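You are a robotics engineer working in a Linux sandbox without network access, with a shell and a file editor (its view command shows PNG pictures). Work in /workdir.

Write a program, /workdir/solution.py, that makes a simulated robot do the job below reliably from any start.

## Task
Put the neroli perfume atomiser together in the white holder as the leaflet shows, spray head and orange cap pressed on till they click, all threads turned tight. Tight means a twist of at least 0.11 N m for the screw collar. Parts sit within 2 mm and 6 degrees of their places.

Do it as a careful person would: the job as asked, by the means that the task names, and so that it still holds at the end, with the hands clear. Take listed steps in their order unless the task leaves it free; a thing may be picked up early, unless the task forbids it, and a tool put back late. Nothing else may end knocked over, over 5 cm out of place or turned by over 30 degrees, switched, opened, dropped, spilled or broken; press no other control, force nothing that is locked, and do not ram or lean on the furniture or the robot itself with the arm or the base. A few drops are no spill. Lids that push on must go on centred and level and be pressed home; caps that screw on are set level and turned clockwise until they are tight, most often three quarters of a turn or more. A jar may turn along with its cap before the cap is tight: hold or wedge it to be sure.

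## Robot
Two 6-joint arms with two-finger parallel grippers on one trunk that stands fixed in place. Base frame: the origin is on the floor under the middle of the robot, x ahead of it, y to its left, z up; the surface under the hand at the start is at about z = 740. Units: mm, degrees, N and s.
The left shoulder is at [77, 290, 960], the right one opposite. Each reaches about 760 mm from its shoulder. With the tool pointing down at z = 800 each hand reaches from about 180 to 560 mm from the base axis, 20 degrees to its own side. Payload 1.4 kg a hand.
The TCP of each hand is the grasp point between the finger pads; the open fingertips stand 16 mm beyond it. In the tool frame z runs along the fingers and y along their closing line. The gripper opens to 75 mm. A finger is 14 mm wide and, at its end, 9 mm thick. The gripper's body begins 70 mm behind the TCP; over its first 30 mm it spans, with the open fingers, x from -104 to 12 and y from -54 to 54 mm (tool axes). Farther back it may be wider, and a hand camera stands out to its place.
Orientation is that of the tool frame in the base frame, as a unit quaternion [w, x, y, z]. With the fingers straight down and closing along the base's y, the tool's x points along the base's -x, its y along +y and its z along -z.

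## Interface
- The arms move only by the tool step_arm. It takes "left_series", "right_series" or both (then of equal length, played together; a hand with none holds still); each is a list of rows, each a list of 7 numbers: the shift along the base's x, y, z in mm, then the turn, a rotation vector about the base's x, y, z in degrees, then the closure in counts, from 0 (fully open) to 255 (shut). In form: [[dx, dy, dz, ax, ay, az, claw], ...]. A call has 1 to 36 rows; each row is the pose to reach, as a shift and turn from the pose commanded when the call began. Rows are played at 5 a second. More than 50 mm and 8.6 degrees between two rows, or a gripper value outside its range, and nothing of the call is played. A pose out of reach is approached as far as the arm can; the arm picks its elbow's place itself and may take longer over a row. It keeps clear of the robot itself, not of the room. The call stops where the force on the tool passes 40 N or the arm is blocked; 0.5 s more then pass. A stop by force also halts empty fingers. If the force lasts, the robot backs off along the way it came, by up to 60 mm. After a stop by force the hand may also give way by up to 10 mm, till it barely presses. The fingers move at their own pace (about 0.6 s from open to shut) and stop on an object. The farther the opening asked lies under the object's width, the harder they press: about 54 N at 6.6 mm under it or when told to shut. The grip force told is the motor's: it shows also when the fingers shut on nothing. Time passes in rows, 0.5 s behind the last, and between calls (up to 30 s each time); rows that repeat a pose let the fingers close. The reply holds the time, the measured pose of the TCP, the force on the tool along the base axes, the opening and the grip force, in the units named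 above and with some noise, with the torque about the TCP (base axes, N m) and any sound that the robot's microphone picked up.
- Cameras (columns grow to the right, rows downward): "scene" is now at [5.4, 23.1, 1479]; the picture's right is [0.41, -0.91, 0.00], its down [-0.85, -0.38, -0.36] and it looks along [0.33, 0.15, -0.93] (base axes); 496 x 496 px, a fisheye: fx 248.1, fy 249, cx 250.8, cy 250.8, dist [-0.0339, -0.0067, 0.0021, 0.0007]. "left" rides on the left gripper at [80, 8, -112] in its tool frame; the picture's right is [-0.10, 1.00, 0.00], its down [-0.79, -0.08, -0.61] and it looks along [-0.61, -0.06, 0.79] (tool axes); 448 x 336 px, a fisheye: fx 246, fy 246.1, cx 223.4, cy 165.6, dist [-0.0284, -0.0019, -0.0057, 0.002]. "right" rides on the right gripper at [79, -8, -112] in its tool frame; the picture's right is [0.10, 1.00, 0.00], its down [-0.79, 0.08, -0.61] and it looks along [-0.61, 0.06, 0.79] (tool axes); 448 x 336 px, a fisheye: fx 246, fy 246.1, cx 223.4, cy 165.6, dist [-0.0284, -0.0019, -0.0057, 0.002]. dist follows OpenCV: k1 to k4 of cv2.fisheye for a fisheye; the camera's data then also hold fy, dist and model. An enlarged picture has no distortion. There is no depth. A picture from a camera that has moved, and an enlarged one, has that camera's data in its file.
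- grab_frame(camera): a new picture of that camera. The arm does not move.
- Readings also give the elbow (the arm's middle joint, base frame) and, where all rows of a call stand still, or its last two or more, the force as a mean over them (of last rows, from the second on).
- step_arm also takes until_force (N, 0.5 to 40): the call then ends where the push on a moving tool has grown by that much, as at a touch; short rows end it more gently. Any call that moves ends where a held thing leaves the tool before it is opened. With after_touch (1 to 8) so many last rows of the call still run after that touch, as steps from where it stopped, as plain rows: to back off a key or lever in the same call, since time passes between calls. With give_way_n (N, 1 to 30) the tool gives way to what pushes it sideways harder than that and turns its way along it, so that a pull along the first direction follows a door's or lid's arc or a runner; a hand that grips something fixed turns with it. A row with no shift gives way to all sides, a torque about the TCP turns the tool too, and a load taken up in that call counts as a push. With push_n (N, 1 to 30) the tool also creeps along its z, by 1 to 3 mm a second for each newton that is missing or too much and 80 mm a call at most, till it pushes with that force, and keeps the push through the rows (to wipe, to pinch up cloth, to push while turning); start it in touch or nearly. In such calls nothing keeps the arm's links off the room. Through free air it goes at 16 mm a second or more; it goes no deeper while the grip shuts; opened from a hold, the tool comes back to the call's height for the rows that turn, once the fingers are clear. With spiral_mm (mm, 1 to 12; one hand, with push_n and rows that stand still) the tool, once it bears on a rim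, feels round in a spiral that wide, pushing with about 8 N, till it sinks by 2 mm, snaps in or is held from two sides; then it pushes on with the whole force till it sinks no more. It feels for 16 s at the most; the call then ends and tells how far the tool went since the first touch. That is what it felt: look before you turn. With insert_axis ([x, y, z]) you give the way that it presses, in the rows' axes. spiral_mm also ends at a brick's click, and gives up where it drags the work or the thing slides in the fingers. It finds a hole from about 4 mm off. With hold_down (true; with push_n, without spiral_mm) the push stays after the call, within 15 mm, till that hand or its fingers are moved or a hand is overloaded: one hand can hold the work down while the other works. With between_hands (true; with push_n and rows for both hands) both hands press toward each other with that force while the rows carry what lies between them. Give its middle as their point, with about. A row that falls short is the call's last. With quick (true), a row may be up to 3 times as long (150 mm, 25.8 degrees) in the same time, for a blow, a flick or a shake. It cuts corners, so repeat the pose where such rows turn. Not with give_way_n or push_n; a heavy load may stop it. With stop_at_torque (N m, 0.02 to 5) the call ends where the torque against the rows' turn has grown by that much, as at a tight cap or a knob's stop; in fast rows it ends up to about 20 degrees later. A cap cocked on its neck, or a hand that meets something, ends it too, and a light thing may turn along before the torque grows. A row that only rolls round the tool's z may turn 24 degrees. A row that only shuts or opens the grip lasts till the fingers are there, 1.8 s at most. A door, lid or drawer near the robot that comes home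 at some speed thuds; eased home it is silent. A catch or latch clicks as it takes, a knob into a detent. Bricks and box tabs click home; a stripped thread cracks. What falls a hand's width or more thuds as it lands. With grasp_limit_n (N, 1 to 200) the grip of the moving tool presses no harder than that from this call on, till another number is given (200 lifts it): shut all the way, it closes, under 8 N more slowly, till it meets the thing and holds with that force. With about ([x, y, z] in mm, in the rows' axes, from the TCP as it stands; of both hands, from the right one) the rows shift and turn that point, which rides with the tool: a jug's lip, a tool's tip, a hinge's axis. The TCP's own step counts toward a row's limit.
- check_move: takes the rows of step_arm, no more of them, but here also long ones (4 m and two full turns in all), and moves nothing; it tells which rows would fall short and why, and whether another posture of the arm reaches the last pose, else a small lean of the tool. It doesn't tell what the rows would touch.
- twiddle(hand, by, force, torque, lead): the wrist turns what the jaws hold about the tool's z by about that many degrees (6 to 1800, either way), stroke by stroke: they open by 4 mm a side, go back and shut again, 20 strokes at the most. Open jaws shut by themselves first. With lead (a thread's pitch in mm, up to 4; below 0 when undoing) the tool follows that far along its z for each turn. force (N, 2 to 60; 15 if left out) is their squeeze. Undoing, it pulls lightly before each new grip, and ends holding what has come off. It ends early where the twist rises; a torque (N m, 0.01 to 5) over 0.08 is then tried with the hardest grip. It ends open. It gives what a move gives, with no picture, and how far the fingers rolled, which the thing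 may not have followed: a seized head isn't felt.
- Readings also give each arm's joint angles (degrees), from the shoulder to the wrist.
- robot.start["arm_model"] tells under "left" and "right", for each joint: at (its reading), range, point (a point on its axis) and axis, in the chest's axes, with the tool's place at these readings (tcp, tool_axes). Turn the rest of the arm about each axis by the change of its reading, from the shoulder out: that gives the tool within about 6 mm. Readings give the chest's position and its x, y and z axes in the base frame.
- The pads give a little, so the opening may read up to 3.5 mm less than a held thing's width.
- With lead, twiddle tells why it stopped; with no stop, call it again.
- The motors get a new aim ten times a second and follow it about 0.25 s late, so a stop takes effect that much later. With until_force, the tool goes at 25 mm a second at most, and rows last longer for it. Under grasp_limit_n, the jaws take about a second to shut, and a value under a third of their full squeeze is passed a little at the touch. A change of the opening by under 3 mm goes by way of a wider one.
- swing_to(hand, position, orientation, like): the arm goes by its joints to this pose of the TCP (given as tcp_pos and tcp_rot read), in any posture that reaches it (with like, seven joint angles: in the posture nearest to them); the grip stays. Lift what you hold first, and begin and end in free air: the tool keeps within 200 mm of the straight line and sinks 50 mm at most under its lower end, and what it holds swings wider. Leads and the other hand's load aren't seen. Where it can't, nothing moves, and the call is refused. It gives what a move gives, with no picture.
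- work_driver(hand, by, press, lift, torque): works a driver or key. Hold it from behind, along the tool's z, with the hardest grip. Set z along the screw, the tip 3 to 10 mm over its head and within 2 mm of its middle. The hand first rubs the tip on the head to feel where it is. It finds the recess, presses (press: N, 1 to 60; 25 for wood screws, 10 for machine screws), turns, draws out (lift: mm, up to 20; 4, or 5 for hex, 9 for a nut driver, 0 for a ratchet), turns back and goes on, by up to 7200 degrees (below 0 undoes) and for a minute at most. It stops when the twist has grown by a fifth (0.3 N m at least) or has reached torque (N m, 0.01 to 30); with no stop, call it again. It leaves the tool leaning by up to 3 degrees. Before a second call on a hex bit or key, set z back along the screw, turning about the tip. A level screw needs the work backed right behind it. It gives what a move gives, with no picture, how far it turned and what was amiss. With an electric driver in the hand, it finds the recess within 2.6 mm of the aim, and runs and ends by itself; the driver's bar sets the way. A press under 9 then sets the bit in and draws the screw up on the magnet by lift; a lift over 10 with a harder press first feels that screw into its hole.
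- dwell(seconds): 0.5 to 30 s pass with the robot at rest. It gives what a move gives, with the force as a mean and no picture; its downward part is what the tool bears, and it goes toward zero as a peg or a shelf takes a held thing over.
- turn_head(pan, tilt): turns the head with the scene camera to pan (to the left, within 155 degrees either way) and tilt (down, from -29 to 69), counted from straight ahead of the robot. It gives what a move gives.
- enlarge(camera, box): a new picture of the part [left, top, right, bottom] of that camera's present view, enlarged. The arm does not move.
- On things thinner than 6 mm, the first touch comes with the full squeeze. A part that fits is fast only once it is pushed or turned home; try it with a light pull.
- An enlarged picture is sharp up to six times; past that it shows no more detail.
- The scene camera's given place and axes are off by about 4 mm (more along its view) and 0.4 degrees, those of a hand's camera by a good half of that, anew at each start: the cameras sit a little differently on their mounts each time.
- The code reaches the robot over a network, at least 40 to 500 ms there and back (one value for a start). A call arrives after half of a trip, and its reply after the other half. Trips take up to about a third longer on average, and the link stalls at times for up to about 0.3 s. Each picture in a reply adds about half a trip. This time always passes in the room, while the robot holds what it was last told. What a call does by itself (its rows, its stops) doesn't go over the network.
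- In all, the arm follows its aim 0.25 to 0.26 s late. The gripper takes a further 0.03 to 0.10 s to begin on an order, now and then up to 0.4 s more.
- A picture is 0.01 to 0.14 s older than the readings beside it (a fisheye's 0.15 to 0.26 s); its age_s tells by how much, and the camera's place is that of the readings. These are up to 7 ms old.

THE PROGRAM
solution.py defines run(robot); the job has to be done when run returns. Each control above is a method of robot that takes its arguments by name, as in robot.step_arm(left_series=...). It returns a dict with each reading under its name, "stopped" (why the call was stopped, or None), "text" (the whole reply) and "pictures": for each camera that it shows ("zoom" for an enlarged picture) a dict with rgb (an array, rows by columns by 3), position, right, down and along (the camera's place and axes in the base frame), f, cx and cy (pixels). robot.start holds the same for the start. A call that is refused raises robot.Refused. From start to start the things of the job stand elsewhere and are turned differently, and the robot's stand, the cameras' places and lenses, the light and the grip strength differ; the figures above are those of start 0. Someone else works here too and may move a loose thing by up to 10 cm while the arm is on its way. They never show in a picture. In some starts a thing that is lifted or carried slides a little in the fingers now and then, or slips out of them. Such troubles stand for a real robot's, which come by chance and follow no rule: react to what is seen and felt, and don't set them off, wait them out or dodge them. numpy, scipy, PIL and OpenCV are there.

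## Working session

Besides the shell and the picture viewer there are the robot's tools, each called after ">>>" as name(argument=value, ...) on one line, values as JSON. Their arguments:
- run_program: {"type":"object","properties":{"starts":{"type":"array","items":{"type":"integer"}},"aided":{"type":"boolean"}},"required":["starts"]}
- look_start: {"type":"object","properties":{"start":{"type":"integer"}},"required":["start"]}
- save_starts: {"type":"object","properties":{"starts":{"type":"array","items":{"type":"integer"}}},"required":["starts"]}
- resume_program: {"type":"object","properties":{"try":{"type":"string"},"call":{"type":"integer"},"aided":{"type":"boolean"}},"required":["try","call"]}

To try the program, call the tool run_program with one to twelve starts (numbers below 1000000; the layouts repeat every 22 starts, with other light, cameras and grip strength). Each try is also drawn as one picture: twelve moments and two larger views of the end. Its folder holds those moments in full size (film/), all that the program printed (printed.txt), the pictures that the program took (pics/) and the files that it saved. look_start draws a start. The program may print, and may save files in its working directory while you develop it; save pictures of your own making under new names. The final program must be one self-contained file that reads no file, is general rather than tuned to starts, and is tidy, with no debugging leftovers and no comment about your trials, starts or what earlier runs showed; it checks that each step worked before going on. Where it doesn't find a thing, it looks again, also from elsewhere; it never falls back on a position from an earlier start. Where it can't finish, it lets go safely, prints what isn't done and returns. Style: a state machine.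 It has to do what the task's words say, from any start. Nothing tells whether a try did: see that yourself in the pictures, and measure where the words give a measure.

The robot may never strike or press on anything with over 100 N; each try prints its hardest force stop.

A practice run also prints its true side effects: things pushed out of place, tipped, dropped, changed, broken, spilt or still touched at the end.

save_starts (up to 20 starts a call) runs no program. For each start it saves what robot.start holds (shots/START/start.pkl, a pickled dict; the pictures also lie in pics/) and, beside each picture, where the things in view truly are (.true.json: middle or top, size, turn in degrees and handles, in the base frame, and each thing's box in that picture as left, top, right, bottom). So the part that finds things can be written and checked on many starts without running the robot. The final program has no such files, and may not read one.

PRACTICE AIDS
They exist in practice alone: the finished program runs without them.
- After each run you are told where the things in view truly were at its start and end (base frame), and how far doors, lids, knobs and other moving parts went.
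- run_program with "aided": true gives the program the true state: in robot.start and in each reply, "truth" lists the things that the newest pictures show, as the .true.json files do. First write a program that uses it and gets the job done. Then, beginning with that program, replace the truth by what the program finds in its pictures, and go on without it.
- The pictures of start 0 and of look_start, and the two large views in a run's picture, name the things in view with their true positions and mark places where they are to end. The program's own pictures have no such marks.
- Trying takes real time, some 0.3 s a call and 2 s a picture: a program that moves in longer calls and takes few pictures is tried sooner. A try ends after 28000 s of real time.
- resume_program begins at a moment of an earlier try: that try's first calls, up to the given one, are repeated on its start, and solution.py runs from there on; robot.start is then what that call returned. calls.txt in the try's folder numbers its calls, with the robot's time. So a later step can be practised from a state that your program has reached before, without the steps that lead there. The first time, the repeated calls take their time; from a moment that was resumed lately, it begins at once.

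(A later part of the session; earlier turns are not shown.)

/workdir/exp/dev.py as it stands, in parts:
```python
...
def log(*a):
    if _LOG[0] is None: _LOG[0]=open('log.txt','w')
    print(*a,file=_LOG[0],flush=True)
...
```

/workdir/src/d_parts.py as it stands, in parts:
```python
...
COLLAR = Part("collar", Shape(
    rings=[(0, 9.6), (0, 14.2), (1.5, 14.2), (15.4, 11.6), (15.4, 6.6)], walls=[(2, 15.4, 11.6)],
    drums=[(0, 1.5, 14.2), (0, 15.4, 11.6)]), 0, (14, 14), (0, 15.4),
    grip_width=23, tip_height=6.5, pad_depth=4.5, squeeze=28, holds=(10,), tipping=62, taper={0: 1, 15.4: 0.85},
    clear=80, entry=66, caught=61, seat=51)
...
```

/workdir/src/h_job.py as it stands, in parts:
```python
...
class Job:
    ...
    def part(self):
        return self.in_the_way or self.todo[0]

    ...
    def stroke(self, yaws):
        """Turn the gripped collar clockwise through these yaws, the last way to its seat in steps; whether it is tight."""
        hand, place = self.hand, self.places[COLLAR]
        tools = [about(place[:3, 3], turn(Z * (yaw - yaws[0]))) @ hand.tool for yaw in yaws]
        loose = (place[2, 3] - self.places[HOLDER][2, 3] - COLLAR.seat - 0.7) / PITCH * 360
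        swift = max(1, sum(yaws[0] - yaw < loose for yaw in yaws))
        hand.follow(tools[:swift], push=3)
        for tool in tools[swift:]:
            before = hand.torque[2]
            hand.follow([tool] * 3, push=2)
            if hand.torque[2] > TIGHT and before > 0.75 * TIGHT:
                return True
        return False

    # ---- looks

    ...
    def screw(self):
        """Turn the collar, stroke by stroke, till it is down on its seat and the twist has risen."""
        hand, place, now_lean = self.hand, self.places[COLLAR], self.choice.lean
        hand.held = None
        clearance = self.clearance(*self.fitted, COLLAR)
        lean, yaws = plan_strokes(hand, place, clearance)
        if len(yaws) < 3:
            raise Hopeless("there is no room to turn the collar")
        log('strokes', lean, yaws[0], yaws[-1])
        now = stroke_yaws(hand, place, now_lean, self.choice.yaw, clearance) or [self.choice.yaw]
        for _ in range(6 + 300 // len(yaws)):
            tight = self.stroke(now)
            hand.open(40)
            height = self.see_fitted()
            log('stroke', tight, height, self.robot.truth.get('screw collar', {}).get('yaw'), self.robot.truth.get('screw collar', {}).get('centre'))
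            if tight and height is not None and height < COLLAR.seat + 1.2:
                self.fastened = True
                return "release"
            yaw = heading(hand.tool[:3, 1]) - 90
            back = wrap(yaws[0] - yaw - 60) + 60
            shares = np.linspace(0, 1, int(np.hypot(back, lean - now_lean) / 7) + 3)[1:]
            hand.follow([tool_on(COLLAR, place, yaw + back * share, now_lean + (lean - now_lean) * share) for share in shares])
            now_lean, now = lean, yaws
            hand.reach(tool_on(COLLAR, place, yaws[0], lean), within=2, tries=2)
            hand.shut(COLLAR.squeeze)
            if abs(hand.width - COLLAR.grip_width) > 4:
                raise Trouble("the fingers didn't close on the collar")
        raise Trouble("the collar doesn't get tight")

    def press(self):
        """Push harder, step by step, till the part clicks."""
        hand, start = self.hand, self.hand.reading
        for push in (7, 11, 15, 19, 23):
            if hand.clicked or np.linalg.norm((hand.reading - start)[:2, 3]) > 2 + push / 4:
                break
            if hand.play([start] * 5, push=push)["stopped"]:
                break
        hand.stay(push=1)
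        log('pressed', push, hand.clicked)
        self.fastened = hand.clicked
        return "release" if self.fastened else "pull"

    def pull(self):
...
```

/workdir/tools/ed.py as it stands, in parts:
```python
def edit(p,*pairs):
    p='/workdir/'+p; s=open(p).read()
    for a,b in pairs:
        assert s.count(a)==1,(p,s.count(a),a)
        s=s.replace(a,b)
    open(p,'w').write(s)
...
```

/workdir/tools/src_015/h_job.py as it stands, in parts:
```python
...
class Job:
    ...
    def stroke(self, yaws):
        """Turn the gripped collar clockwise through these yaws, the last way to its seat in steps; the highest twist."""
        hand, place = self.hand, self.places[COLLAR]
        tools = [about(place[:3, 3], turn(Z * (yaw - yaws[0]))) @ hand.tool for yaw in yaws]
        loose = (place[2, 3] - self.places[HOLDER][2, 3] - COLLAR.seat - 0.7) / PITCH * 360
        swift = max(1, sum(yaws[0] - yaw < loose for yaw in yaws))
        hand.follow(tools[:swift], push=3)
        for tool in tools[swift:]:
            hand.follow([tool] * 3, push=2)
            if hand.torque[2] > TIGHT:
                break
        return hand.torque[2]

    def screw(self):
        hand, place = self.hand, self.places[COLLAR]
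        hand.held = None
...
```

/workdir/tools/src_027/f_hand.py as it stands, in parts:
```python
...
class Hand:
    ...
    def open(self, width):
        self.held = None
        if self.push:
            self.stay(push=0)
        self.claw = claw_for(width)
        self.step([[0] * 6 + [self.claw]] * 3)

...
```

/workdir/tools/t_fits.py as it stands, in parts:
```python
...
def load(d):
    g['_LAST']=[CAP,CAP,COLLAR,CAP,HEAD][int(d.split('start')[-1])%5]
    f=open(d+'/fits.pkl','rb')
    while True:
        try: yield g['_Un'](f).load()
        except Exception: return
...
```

>>> run_program(starts=[176,177,178,179,180,181,182,183,184,186])

```text
start 176: the program ran to its end; ended at 624 s after 423 calls; force stops 0; side effects: none; picture: runs/032_start176/film.png
truly, at the start (base frame, mm): neroli flask middle [563.0, 60.0, 780.0], turned 51.0 degrees; spray pump middle [434.0, 204.0, 797.0], turned -115.0 degrees; screw collar middle [414.0, 69.0, 748.0], turned -117.0 degrees; spray head middle [453.0, -268.0, 747.0], turned -108.0 degrees; perfume overcap middle [522.0, -202.0, 761.0], turned -14.0 degrees; pump holder middle [434.0, 204.0, 781.0], turned -115.0 degrees; red lipstick refill middle [436.0, 296.0, 779.0], turned -90.0 degrees; pink lipstick refill middle [484.0, 296.0, 779.0], turned -90.0 degrees; orange lipstick refill middle [436.0, 344.0, 779.0], turned -90.0 degrees; refill holder middle [460.0, 320.0, 754.0], turned -90.0 degrees; purple lipstick refill middle [484.0, 344.0, 779.0], turned -90.0 degrees; cream header sign middle [580.0, 290.0, 795.0], turned -90.0 degrees; slotted sign holder middle [580.0, 290.0, 749.0], turned -90.0 degrees
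truly, at the end (base frame, mm): neroli flask middle [470.0, 24.0, 788.0], turned 90.0 degrees; spray pump middle [470.0, 24.0, 804.0], turned -143.0 degrees; screw collar middle [470.0, 24.0, 826.0], turned -130.0 degrees; spray head middle [470.0, 24.0, 849.0], turned -104.0 degrees; perfume overcap middle [470.0, 24.0, 842.0], turned 10.0 degrees; orange lipstick refill middle [436.0, 344.0, 779.0], turned -90.0 degrees; red lipstick refill middle [436.0, 296.0, 779.0], turned -90.0 degrees; purple lipstick refill middle [484.0, 344.0, 779.0], turned -90.0 degrees; refill holder middle [460.0, 320.0, 754.0], turned -90.0 degrees; pump holder middle [434.0, 204.0, 781.0], turned -115.0 degrees; black tester stand middle [470.0, 640.0, 753.0], turned -90.0 degrees; cream header sign middle [580.0, 290.0, 795.0], turned -90.0 degrees
grasp: the fingers didn't close on the spray head
Done: the atomiser is put together.

start 177: the program ran to its end; ended at 541 s after 419 calls; force stops 0; side effects: none; picture: runs/032_start177/film.png
truly, at the start (base frame, mm): neroli flask middle [421.0, 184.0, 780.0], turned 72.0 degrees; spray pump middle [563.0, 44.0, 797.0], turned -65.0 degrees; screw collar middle [306.0, -123.0, 748.0], turned -130.0 degrees; spray head middle [391.0, 36.0, 747.0], turned -145.0 degrees; perfume overcap middle [553.0, -36.0, 761.0], turned 123.0 degrees; red lipstick refill middle [436.0, 296.0, 779.0], turned -90.0 degrees; pink lipstick refill middle [484.0, 296.0, 779.0], turned -90.0 degrees; orange lipstick refill middle [436.0, 344.0, 779.0], turned -90.0 degrees; refill holder middle [460.0, 320.0, 754.0], turned -90.0 degrees; pump holder middle [563.0, 44.0, 781.0], turned -65.0 degrees; purple lipstick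 refill middle [484.0, 344.0, 779.0], turned -90.0 degrees; cream header sign middle [580.0, 290.0, 795.0], turned -90.0 degrees; slotted sign holder middle [580.0, 290.0, 749.0], turned -90.0 degrees
truly, at the end (base frame, mm): neroli flask middle [470.0, 24.0, 788.0], turned 90.0 degrees; spray pump middle [470.0, 24.0, 804.0], turned -71.0 degrees; screw collar middle [470.0, 24.0, 826.0], turned -68.0 degrees; spray head middle [470.0, 24.0, 849.0], turned -108.0 degrees; perfume overcap middle [470.0, 24.0, 842.0], turned 87.0 degrees; orange lipstick refill middle [436.0, 344.0, 779.0], turned -90.0 degrees; red lipstick refill middle [436.0, 296.0, 779.0], turned -90.0 degrees; purple lipstick refill middle [484.0, 344.0, 779.0], turned -90.0 degrees; refill holder middle [460.0, 320.0, 754.0], turned -90.0 degrees; black tester stand middle [470.0, 640.0, 753.0], turned -90.0 degrees; cream header sign middle [580.0, 290.0, 795.0], turned -90.0 degrees
grasp: the fingers met something beside the collar
Done: the atomiser is put together.

start 178: the program ran to its end; ended at 655 s after 506 calls; force stops 0; side effects: none; picture: runs/032_start178/film.png
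truly, at the start (base frame, mm): neroli flask middle [508.0, -250.0, 780.0], turned 170.0 degrees; spray pump middle [604.0, -110.0, 797.0], turned -77.0 degrees; screw collar middle [691.0, -45.0, 748.0], turned -154.0 degrees; spray head middle [429.0, -113.0, 747.0], turned 67.0 degrees; perfume overcap middle [393.0, -193.0, 761.0], turned -158.0 degrees; red lipstick refill middle [486.0, 146.0, 779.0], turned -90.0 degrees; orange lipstick refill middle [486.0, 194.0, 779.0], turned -90.0 degrees; pink lipstick refill middle [534.0, 146.0, 779.0], turned -90.0 degrees; refill holder middle [510.0, 170.0, 754.0], turned -90.0 degrees; purple lipstick refill middle [534.0, 194.0, 779.0], turned -90.0 degrees; pump holder middle [604.0, -110.0, 781.0], turned -77.0 degrees; cream header sign middle [630.0, 140.0, 795.0], turned -90.0 degrees; slotted sign holder middle [630.0, 140.0, 749.0], turned -90.0 degrees
truly, at the end (base frame, mm): neroli flask middle [520.0, -125.0, 788.0], turned 89.0 degrees; screw collar middle [520.0, -125.0, 826.0], turned -134.0 degrees; spray head middle [521.0, -125.0, 849.0], turned 35.0 degrees; perfume overcap middle [520.0, -125.0, 842.0], turned -146.0 degrees; black tester stand middle [520.0, 490.0, 753.0], turned -90.0 degrees; red lipstick refill middle [486.0, 146.0, 779.0], turned -90.0 degrees
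Done: the atomiser is put together.

start 179: the program ran to its end; ended at 617 s after 367 calls; force stops 0; side effects: none; picture: runs/032_start179/film.png
truly, at the start (base frame, mm): neroli flask middle [424.0, -215.0, 780.0], turned -147.0 degrees; screw collar middle [286.0, -346.0, 748.0], turned -56.0 degrees; spray head middle [573.0, -306.0, 747.0], turned -136.0 degrees; perfume overcap middle [516.0, -464.0, 761.0], turned 152.0 degrees; pump holder middle [537.0, -181.0, 781.0], turned -96.0 degrees; red lipstick refill middle [588.0, -99.0, 779.0], turned -135.0 degrees; orange lipstick refill middle [622.0, -65.0, 779.0], turned -135.0 degrees; pink lipstick refill middle [622.0, -133.0, 779.0], turned -135.0 degrees; refill holder middle [622.0, -99.0, 754.0], turned -135.0 degrees; purple lipstick refill middle [656.0, -99.0, 779.0], turned -135.0 degrees
truly, at the end (base frame, mm): neroli flask middle [421.0, -315.0, 788.0], turned -136.0 degrees; screw collar middle [421.0, -315.0, 826.0], turned 8.0 degrees; perfume overcap middle [421.0, -315.0, 842.0], turned 116.0 degrees; supply carton middle [198.0, -813.0, 785.0], turned -131.0 degrees
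Done: the atomiser is put together.

start 180: the program ran to its end; ended at 548 s after 422 calls; force stops 0; side effects: none; picture: runs/032_start180/film.png
truly, at the start (base frame, mm): neroli flask middle [347.0, 127.0, 780.0], turned 113.0 degrees; spray pump middle [468.0, 112.0, 797.0], turned -112.0 degrees; screw collar middle [509.0, -144.0, 748.0], turned 84.0 degrees; perfume overcap middle [529.0, -45.0, 761.0], turned -160.0 degrees; pump holder middle [468.0, 112.0, 781.0], turned -112.0 degrees; red lipstick refill middle [436.0, 246.0, 779.0], turned -90.0 degrees; orange lipstick refill middle [436.0, 294.0, 779.0], turned -90.0 degrees; pink lipstick refill middle [484.0, 246.0, 779.0], turned -90.0 degrees; refill holder middle [460.0, 270.0, 754.0], turned -90.0 degrees; purple lipstick refill middle [484.0, 294.0, 779.0], turned -90.0 degrees; cream header sign middle [580.0, 240.0, 795.0], turned -90.0 degrees; slotted sign holder middle [580.0, 240.0, 749.0], turned -90.0 degrees
truly, at the end (base frame, mm): neroli flask middle [470.0, -26.0, 788.0], turned 90.0 degrees; spray pump middle [469.0, -26.0, 804.0], turned -115.0 degrees; screw collar middle [470.0, -26.0, 826.0], turned 96.0 degrees; perfume overcap middle [470.0, -26.0, 842.0], turned -128.0 degrees; orange lipstick refill middle [436.0, 294.0, 779.0], turned -90.0 degrees; refill holder middle [460.0, 270.0, 754.0], turned -90.0 degrees; pink lipstick refill middle [484.0, 246.0, 779.0], turned -90.0 degrees; black tester stand middle [470.0, 590.0, 753.0], turned -90.0 degrees
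Done: the atomiser is put together.

start 181: the program ran to its end; ended at 605 s after 399 calls; force stops 0; side effects: none; picture: runs/032_start181/film.png
truly, at the start (base frame, mm): neroli flask middle [452.0, -321.0, 780.0], turned 135.0 degrees; spray pump middle [559.0, -286.0, 797.0], turned -159.0 degrees; screw collar middle [324.0, -201.0, 748.0], turned -146.0 degrees; spray head middle [497.0, -406.0, 747.0], turned -167.0 degrees; perfume overcap middle [422.0, -438.0, 761.0], turned 30.0 degrees; red lipstick refill middle [553.0, -64.0, 779.0], turned -135.0 degrees; orange lipstick refill middle [587.0, -30.0, 779.0], turned -135.0 degrees; pink lipstick refill middle [587.0, -98.0, 779.0], turned -135.0 degrees; refill holder middle [587.0, -64.0, 754.0], turned -135.0 degrees; pump holder middle [559.0, -286.0, 781.0], turned -159.0 degrees; purple lipstick refill middle [621.0, -64.0, 779.0], turned -135.0 degrees; cream header sign middle [651.0, -170.0, 795.0], turned -135.0 degrees
truly, at the end (base frame, mm): neroli flask middle [385.0, -279.0, 788.0], turned 44.0 degrees; screw collar middle [385.0, -279.0, 826.0], turned 130.0 degrees; spray head middle [385.0, -279.0, 849.0], turned 158.0 degrees; perfume overcap middle [385.0, -279.0, 842.0], turned 55.0 degrees; supply carton middle [163.0, -778.0, 785.0], turned -131.0 degrees
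approach: the collar isn't where it was seen
Done: the atomiser is put together.

start 182: the program ran to its end; ended at 489 s after 394 calls; force stops 0; side effects: none; picture: runs/032_start182/film.png
truly, at the start (base frame, mm): neroli flask middle [454.0, -268.0, 780.0], turned -126.0 degrees; screw collar middle [417.0, -222.0, 748.0], turned -5.0 degrees; spray head middle [319.0, -222.0, 747.0], turned 121.0 degrees; perfume overcap middle [306.0, -455.0, 761.0], turned 60.0 degrees; pump holder middle [572.0, -272.0, 781.0], turned -146.0 degrees; red lipstick refill middle [624.0, -134.0, 779.0], turned -135.0 degrees; orange lipstick refill middle [658.0, -100.0, 779.0], turned -135.0 degrees
truly, at the end (base frame, mm): neroli flask middle [456.0, -350.0, 788.0], turned -136.0 degrees; screw collar middle [456.0, -350.0, 826.0], turned -30.0 degrees; spray head middle [456.0, -350.0, 849.0], turned 62.0 degrees; perfume overcap middle [456.0, -350.0, 842.0], turned 95.0 degrees; supply carton middle [233.0, -849.0, 785.0], turned -131.0 degrees
Done: the atomiser is put together.

start 183: the program ran to its end; ended at 461 s after 401 calls; force stops 0; side effects: none; picture: runs/032_start183/film.png
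truly, at the start (base frame, mm): neroli flask middle [505.0, -353.0, 780.0], turned 6.0 degrees; screw collar middle [391.0, -218.0, 748.0], turned 80.0 degrees; spray head middle [294.0, -433.0, 747.0], turned 177.0 degrees; perfume overcap middle [387.0, -543.0, 761.0], turned -9.0 degrees; pump holder middle [547.0, -223.0, 781.0], turned -142.0 degrees; red lipstick refill middle [588.0, -99.0, 779.0], turned -135.0 degrees; orange lipstick refill middle [622.0, -65.0, 779.0], turned -135.0 degrees; leaflet middle [683.0, -514.0, 873.0], turned -125.0 degrees; pink lipstick refill middle [622.0, -133.0, 779.0], turned -135.0 degrees; refill holder middle [622.0, -99.0, 754.0], turned -135.0 degrees; supply carton middle [198.0, -813.0, 785.0], turned -131.0 degrees; purple lipstick refill middle [656.0, -99.0, 779.0], turned -135.0 degrees
truly, at the end (base frame, mm): neroli flask middle [421.0, -315.0, 788.0], turned 44.0 degrees; screw collar middle [421.0, -315.0, 826.0], turned 58.0 degrees; spray head middle [421.0, -315.0, 849.0], turned -123.0 degrees; perfume overcap middle [421.0, -315.0, 842.0], turned 27.0 degrees; supply carton middle [198.0, -813.0, 785.0], turned -131.0 degrees
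Done: the atomiser is put together.

start 184: the program ran to its end; ended at 666 s after 439 calls; force stops 0; side effects: none; picture: runs/032_start184/film.png
truly, at the start (base frame, mm): neroli flask middle [419.0, -185.0, 780.0], turned -133.0 degrees; screw collar middle [451.0, -433.0, 748.0], turned 5.0 degrees; spray head middle [392.0, -476.0, 747.0], turned 166.0 degrees; perfume overcap middle [371.0, -286.0, 761.0], turned -78.0 degrees; supply carton middle [198.0, -813.0, 785.0], turned -131.0 degrees; red lipstick refill middle [588.0, -99.0, 779.0], turned -135.0 degrees; orange lipstick refill middle [622.0, -65.0, 779.0], turned -135.0 degrees; pink lipstick refill middle [622.0, -133.0, 779.0], turned -135.0 degrees; refill holder middle [622.0, -99.0, 754.0], turned -135.0 degrees; pump holder middle [551.0, -310.0, 781.0], turned -144.0 degrees; purple lipstick refill middle [656.0, -99.0, 779.0], turned -135.0 degrees; supply carton middle [389.0, -891.0, 795.0], turned -141.0 degrees
truly, at the end (base frame, mm): neroli flask middle [421.0, -315.0, 788.0], turned -135.0 degrees; screw collar middle [421.0, -315.0, 826.0], turned -40.0 degrees; spray head middle [422.0, -315.0, 849.0], turned -158.0 degrees; perfume overcap middle [421.0, -315.0, 842.0], turned -42.0 degrees; supply carton middle [198.0, -813.0, 785.0], turned -131.0 degrees
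grasp: the orange cap slipped in the fingers
Done: the atomiser is put together.

start 186: the program ran to its end; ended at 467 s after 368 calls; force stops 0; side effects: none; picture: runs/032_start186/film.png
truly, at the start (base frame, mm): neroli flask middle [389.0, -157.0, 780.0], turned 65.0 degrees; spray pump middle [507.0, -256.0, 797.0], turned -170.0 degrees; screw collar middle [442.0, -362.0, 748.0], turned -27.0 degrees; spray head middle [358.0, -240.0, 747.0], turned 53.0 degrees; perfume overcap middle [340.0, -556.0, 761.0], turned 86.0 degrees; pump holder middle [507.0, -256.0, 781.0], turned -170.0 degrees; red lipstick refill middle [588.0, -99.0, 779.0], turned -135.0 degrees; orange lipstick refill middle [622.0, -65.0, 779.0], turned -135.0 degrees; pink lipstick refill middle [622.0, -133.0, 779.0], turned -135.0 degrees; refill holder middle [622.0, -99.0, 754.0], turned -135.0 degrees; leaflet middle [590.0, -582.0, 873.0], turned -149.0 degrees; purple lipstick refill middle [656.0, -99.0, 779.0], turned -135.0 degrees
truly, at the end (base frame, mm): neroli flask middle [421.0, -315.0, 788.0], turned 45.0 degrees; screw collar middle [421.0, -315.0, 826.0], turned 12.0 degrees; spray head middle [420.0, -315.0, 849.0], turned 41.0 degrees; perfume overcap middle [421.0, -315.0, 842.0], turned 133.0 degrees; supply carton middle [198.0, -813.0, 785.0], turned -131.0 degrees
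Done: the atomiser is put together.
```

```bash
cd /workdir; cp solution.py tools/final_032.py; ls runs/032_start179 runs/032_start179/film; ls runs/032_start179/pics | wc -l; sed -n 200,215p runs/032_start179/calls.txt | cut -c1-300
```

```text
runs/032_start179:
calls.txt
film
film.png
pics
printed.txt
solution.py

runs/032_start179/film:
00_0s.png
01_24s.png
02_58s.png
03_81s.png
04_106s.png
05_141s.png
06_190s.png
07_241s.png
08_311s.png
09_393s.png
10_513s.png
11_617s.png
236
200 314.6 s enlarge
201 315.4 s enlarge
202 321.6 s step_arm
203 323.9 s step_arm
204 331.2 s step_arm
205 332.8 s step_arm
206 334.6 s step_arm
207 335.1 s enlarge
208 335.9 s enlarge
209 342.1 s step_arm
210 344.9 s step_arm
211 352.2 s step_arm
212 353.8 s step_arm
213 356.0 s step_arm
214 356.4 s enlarge
215 357.3 s enlarge
```

View /workdir/runs/032_start179/film.png

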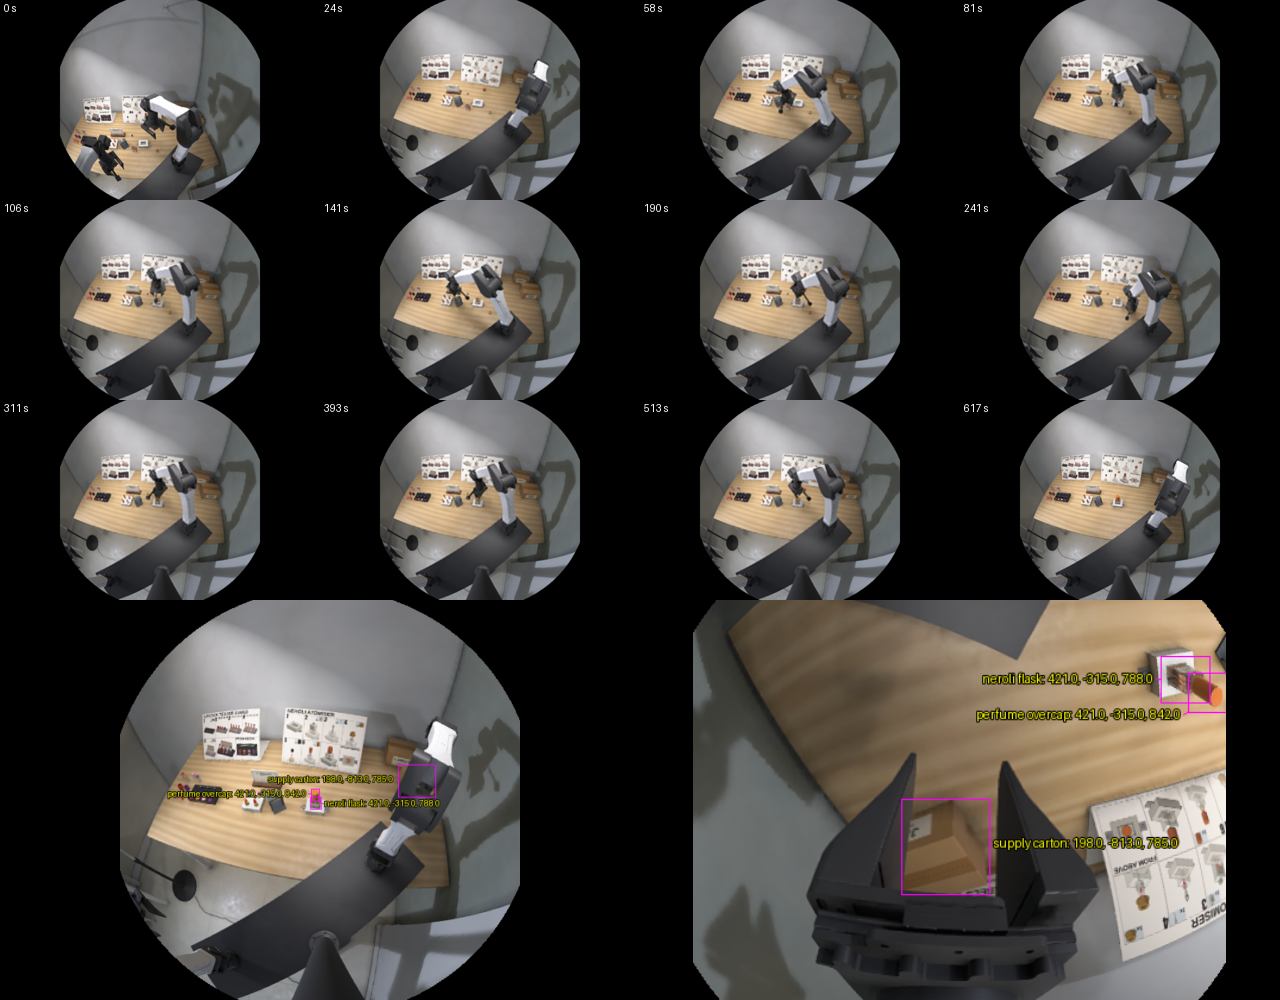

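```bash
cd /workdir; ls runs/032_start179/pics | grep png | tail -32 | tr '\n' ' '; echo; ls runs/032_start180/pics | grep png | tail -32 | tr '\n' ' '; cat tools/sheet.py; head -c 600 runs/032_start179/pics/$(ls runs/032_start179/pics | grep json | tail -1)
```

```text
301_zoom.png 302_zoom.png 303_zoom.png 304_zoom.png 307_zoom.png 312_zoom.png 320_zoom.png 324_zoom.png 325_zoom.png 328_zoom.png 329_zoom.png 336_zoom.png 337_zoom.png 347_zoom.png 348_zoom.png 352_zoom.png 353_zoom.png 354_zoom.png 355_zoom.png 356_zoom.png 357_zoom.png 362_zoom.png 366_zoom.png 375_zoom.png 380_zoom.png 381_zoom.png 389_zoom.png 390_zoom.png 400_zoom.png 401_zoom.png 410_zoom.png 411_zoom.png 
337_zoom.png 338_zoom.png 341_zoom.png 342_zoom.png 352_zoom.png 353_zoom.png 357_zoom.png 358_zoom.png 367_zoom.png 368_zoom.png 373_zoom.png 374_zoom.png 384_zoom.png 385_zoom.png 393_zoom.png 394_zoom.png 400_zoom.png 401_zoom.png 402_zoom.png 403_zoom.png 404_zoom.png 408_zoom.png 413_zoom.png 423_zoom.png 429_zoom.png 430_zoom.png 437_zoom.png 438_zoom.png 453_zoom.png 454_zoom.png 464_zoom.png 465_zoom.png import sys
from PIL import Image, ImageDraw
# usage: sheet.py out cols size files...
out,cols,size=sys.argv[1],int(sys.argv[2]),int(sys.argv[3]); fs=sys.argv[4:]
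ims=[Image.open(f).convert('RGB') for f in fs]
ims=[i.resize((size,int(size*i.height/i.width)),Image.LANCZOS) for i in ims]
h=max(i.height for i in ims); rows=(len(ims)+cols-1)//cols
S=Image.new('RGB',(cols*size,rows*h))
for k,i in enumerate(ims):
    S.paste(i,(k%cols*size,k//cols*h)); ImageDraw.Draw(S).text((k%cols*size+3,k//cols*h+2),'/'.join(fs[k].split('/')[-3::2])[:-4],fill=(255,255,0))
S.save(out)
{"position": [311.8, -321.0, 968.5], "right": [-0.0574, 0.9978, -0.0319], "down": [0.5246, 0.0573, 0.8494], "along": [0.8494, 0.0321, -0.5268], "f": 905.1, "cx": 210.5, "cy": 527.7, "age_s": 0.21}
```

```bash
cd /workdir; a=runs/032_start179/pics; b=runs/032_start180/pics; tools/py tools/sheet.py /tmp/a.png 4 260 $a/352_zoom.png $a/353_zoom.png $a/380_zoom.png $a/411_zoom.png $b/400_zoom.png $b/401_zoom.png $b/429_zoom.png $b/465_zoom.png
```

```text
(no output)
```

View /tmp/a.png

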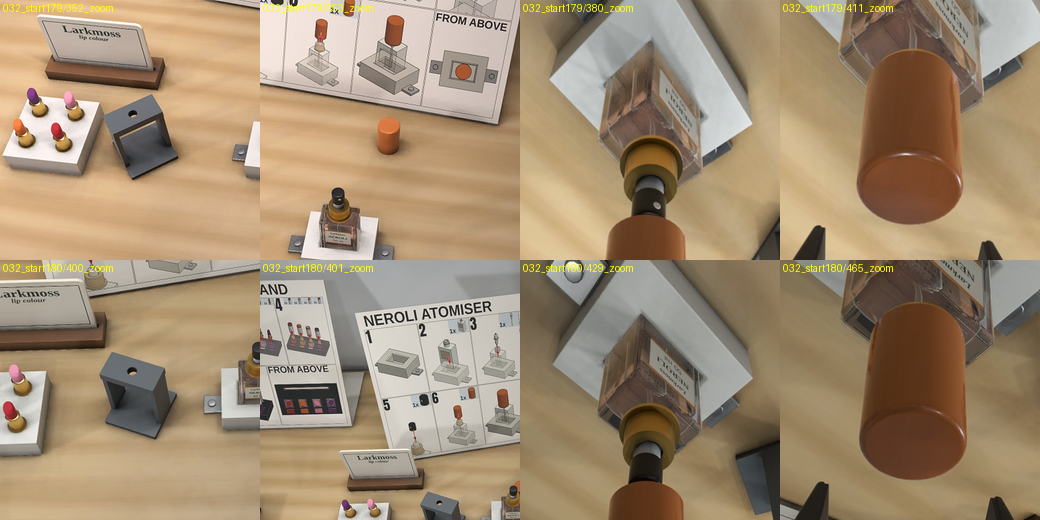

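```bash
cd /workdir; ls runs/00[1-4]*/pics 2>/dev/null | head -20; ls runs | head -12; a=runs/032_start179/pics; b=runs/032_start180/pics; tools/py tools/sheet.py /tmp/a.png 2 500 $b/401_zoom.png $b/402_zoom.png $a/354_zoom.png $a/355_zoom.png
```

```text
000_scene.png
002_start1
003_start0
004_start3
005_start3
006_start0
006_start1
006_start10
006_start2
006_start4
006_start5
006_start6
006_start7
```

View /tmp/a.png

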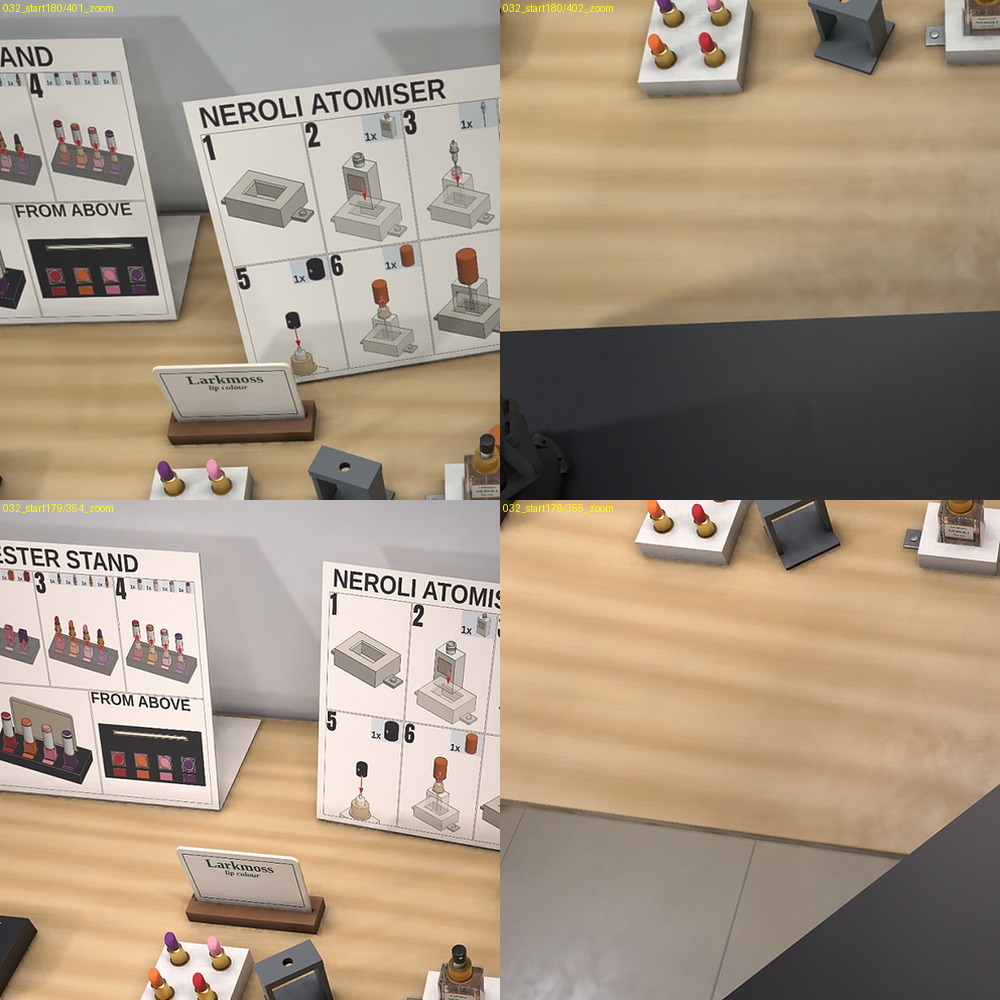

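```bash
cd /workdir; ls shots | head -3; f=$(ls shots/1001/pics/*.true.json | head -1); python3 -c "
import json,sys
for t in json.load(open('$f')):
    if any(k in t['name'] for k in ('spray','flask','cap','collar')): print(t)
"
```

```text
0
1
10Traceback (most recent call last):
  File "<string>", line 4, in <module>
    if any(k in t['name'] for k in ('spray','flask','cap','collar')): print(t)
       ~~~^^^^^^^^^^^^^^^^^^^^^^^^^^^^^^^^^^^^^^^^^^^^^^^^^^^^^^^^^^
  File "<string>", line 4, in <genexpr>
    if any(k in t['name'] for k in ('spray','flask','cap','collar')): print(t)
                ~^^^^^^^^
TypeError: string indices must be integers, not 'str'
```

```bash
cd /workdir; f=$(ls shots/1001/pics/*scene*.true.json | head -1); python3 -c "
import json,sys
d=json.load(open('$f'))
print(d.keys())
for k,v in d.items():
    if isinstance(v,list):
        for t in v:
            if any(k in str(t) for k in ('spray','flask','cap','collar','place')): print(str(t)[:330])
    else: print(k,str(v)[:400])
"; ls runs/004_start3/pics runs/005_start3/pics | grep png | head -30 | tr '\n' ' '
```

```text
dict_keys(['time_s', 'things'])
time_s 0.0
{'name': 'neroli flask', 'centre': [527.0, -97.0, 780.0], 'size': [44.0, 30.0, 81.0], 'yaw': 42.0, 'tilt': 0, 'foot_top_z': [740.0, 821.0], 'box': [192, 224, 209, 244]}
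{'name': 'spray pump', 'centre': [475.0, 158.0, 797.0], 'size': [16.0, 16.0, 88.0], 'yaw': -85.0, 'tilt': 0, 'foot_top_z': [753.0, 841.0]}
{'name': 'screw collar', 'centre': [405.0, -62.0, 748.0], 'size': [28.0, 28.0, 16.0], 'yaw': -25.0, 'tilt': 0, 'foot_top_z': [740.0, 755.0]}
{'name': 'spray head', 'centre': [400.0, 9.0, 747.0], 'size': [14.0, 14.0, 14.0], 'yaw': 146.0, 'tilt': 0, 'foot_top_z': [740.0, 754.0]}
{'name': 'perfume overcap', 'centre': [575.0, 60.0, 761.0], 'size': [30.0, 30.0, 43.0], 'yaw': 112.0, 'tilt': 0, 'foot_top_z': [740.0, 783.0], 'box': [154, 237, 164, 250]}ls: cannot access 'runs/004_start3/pics': No such file or directory
ls: cannot access 'runs/005_start3/pics': No such file or directory
```

```bash
cd /workdir; tools/py - <<'E'
from ed import *
edit('src/h_job.py',
('''            if tight and height is not None and height < COLLAR.seat + 1.2:
                self.fastened = True
''','''            if twist and height is not None and height < COLLAR.seat + 1.2:
                print(f"The collar is tight at {twist:.2f} N m.")
                self.fastened = True
'''),
('''            tight = self.stroke(now)
''','''            twist = self.stroke(now)
'''),
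("log('stroke', tight,","log('stroke', twist,"),
('''the last way to its seat in steps; whether it is tight."""''','''the last way to its seat in steps; the twist, if it is tight."""'''),
('''                return True
        return False

    # ---- looks''','''                return hand.torque[2]
        return None

    # ---- looks'''),
('''        self.fastened = hand.clicked
        return "release" if self.fastened else "pull"
''','''        if not hand.clicked:
            return "pull"
        print(f"The {self.part.name} has clicked.")
        self.fastened = True
        return "release"
'''))
E
cat exp/r4.py; tools/dev.sh exp/r4.py
```

```text
def run(robot):
    REC[0]=robot=Rec(robot)
    job=Job(robot); state='start'; JOB[0]=job
    while state:
        checkpoint(job,state)
        try: state=getattr(job,state)()
        except Exception as e:
            log('TROUBLE',e); print(robot.n,state,str(e)[:70])
            if not isinstance(e,(Trouble,Hopeless)): log(traceback.format_exc()); print('EXC')
            state = "give_up" if job.retreats or isinstance(e, Hopeless) or not job.todo else "regain"
JOB=[None]

# practice only: tip the part over and let it go just after it was lifted, to exercise the recovery of lying parts
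import random,re
_rng=random.Random(os.getcwd()); _start=int(re.findall(r'start(\d+)',os.getcwd())[-1]) if 'start' in os.getcwd() else random.randrange(100)
_DROPS=[[FLASK,CAP],[FLASK,HEAD,CAP],[FLASK,COLLAR],[FLASK,PUMP,CAP],[FLASK,HEAD]][_start%5]
_LAST=_DROPS[-1]
_carry=Job.carry
def _dropping_carry(self):
    hand=self.hand; part=self.part
    if part not in _DROPS: return _carry(self)
    _DROPS.remove(part); hand.lift(30); clear=self.clearance(part); best=None
    for k in range(200):
        ang={FLASK:45,CAP:52,HEAD:65,COLLAR:72,PUMP:30}[part]
        tool=pose(turn(Z*_rng.uniform(0,360))@X*(55 if part is PUMP else 10))@about(hand.tool[:3,3],turn(turn(Z*_rng.uniform(0,360))@X*ang))@hand.tool
        c=clear.cost(tool,75)+100*(posture(hand.side,tool)[2]<12)+3*max(0,angle_between(tool[:3,2],-Z)-52)
        if best is None or c<best[0]: best=(c,tool)
        if c<1: break
    start=hand.tool; hand.reach(best[1],within=8,pace=15,tries=1)
    log('DROP',part.name,hand.tool[:3,3],best[0]); print('DROP',part.name)
    hand.step([[0]*6+[0]]*6); held=hand.held; hand.held=None; hand.claw=0.; hand.reach(raised(start,15),within=8,pace=15,tries=1)
    hand.claw=255.; hand.step([[0]*6+[255]]*4); hand.held=held
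    raise Trouble(f"the {part.name} slipped in the fingers")
Job.carry=_dropping_carry
_survey=Job.survey
def _short_survey(self):
    return "finish" if _LAST not in self.todo else _survey(self)
Job.survey=_short_survey
```

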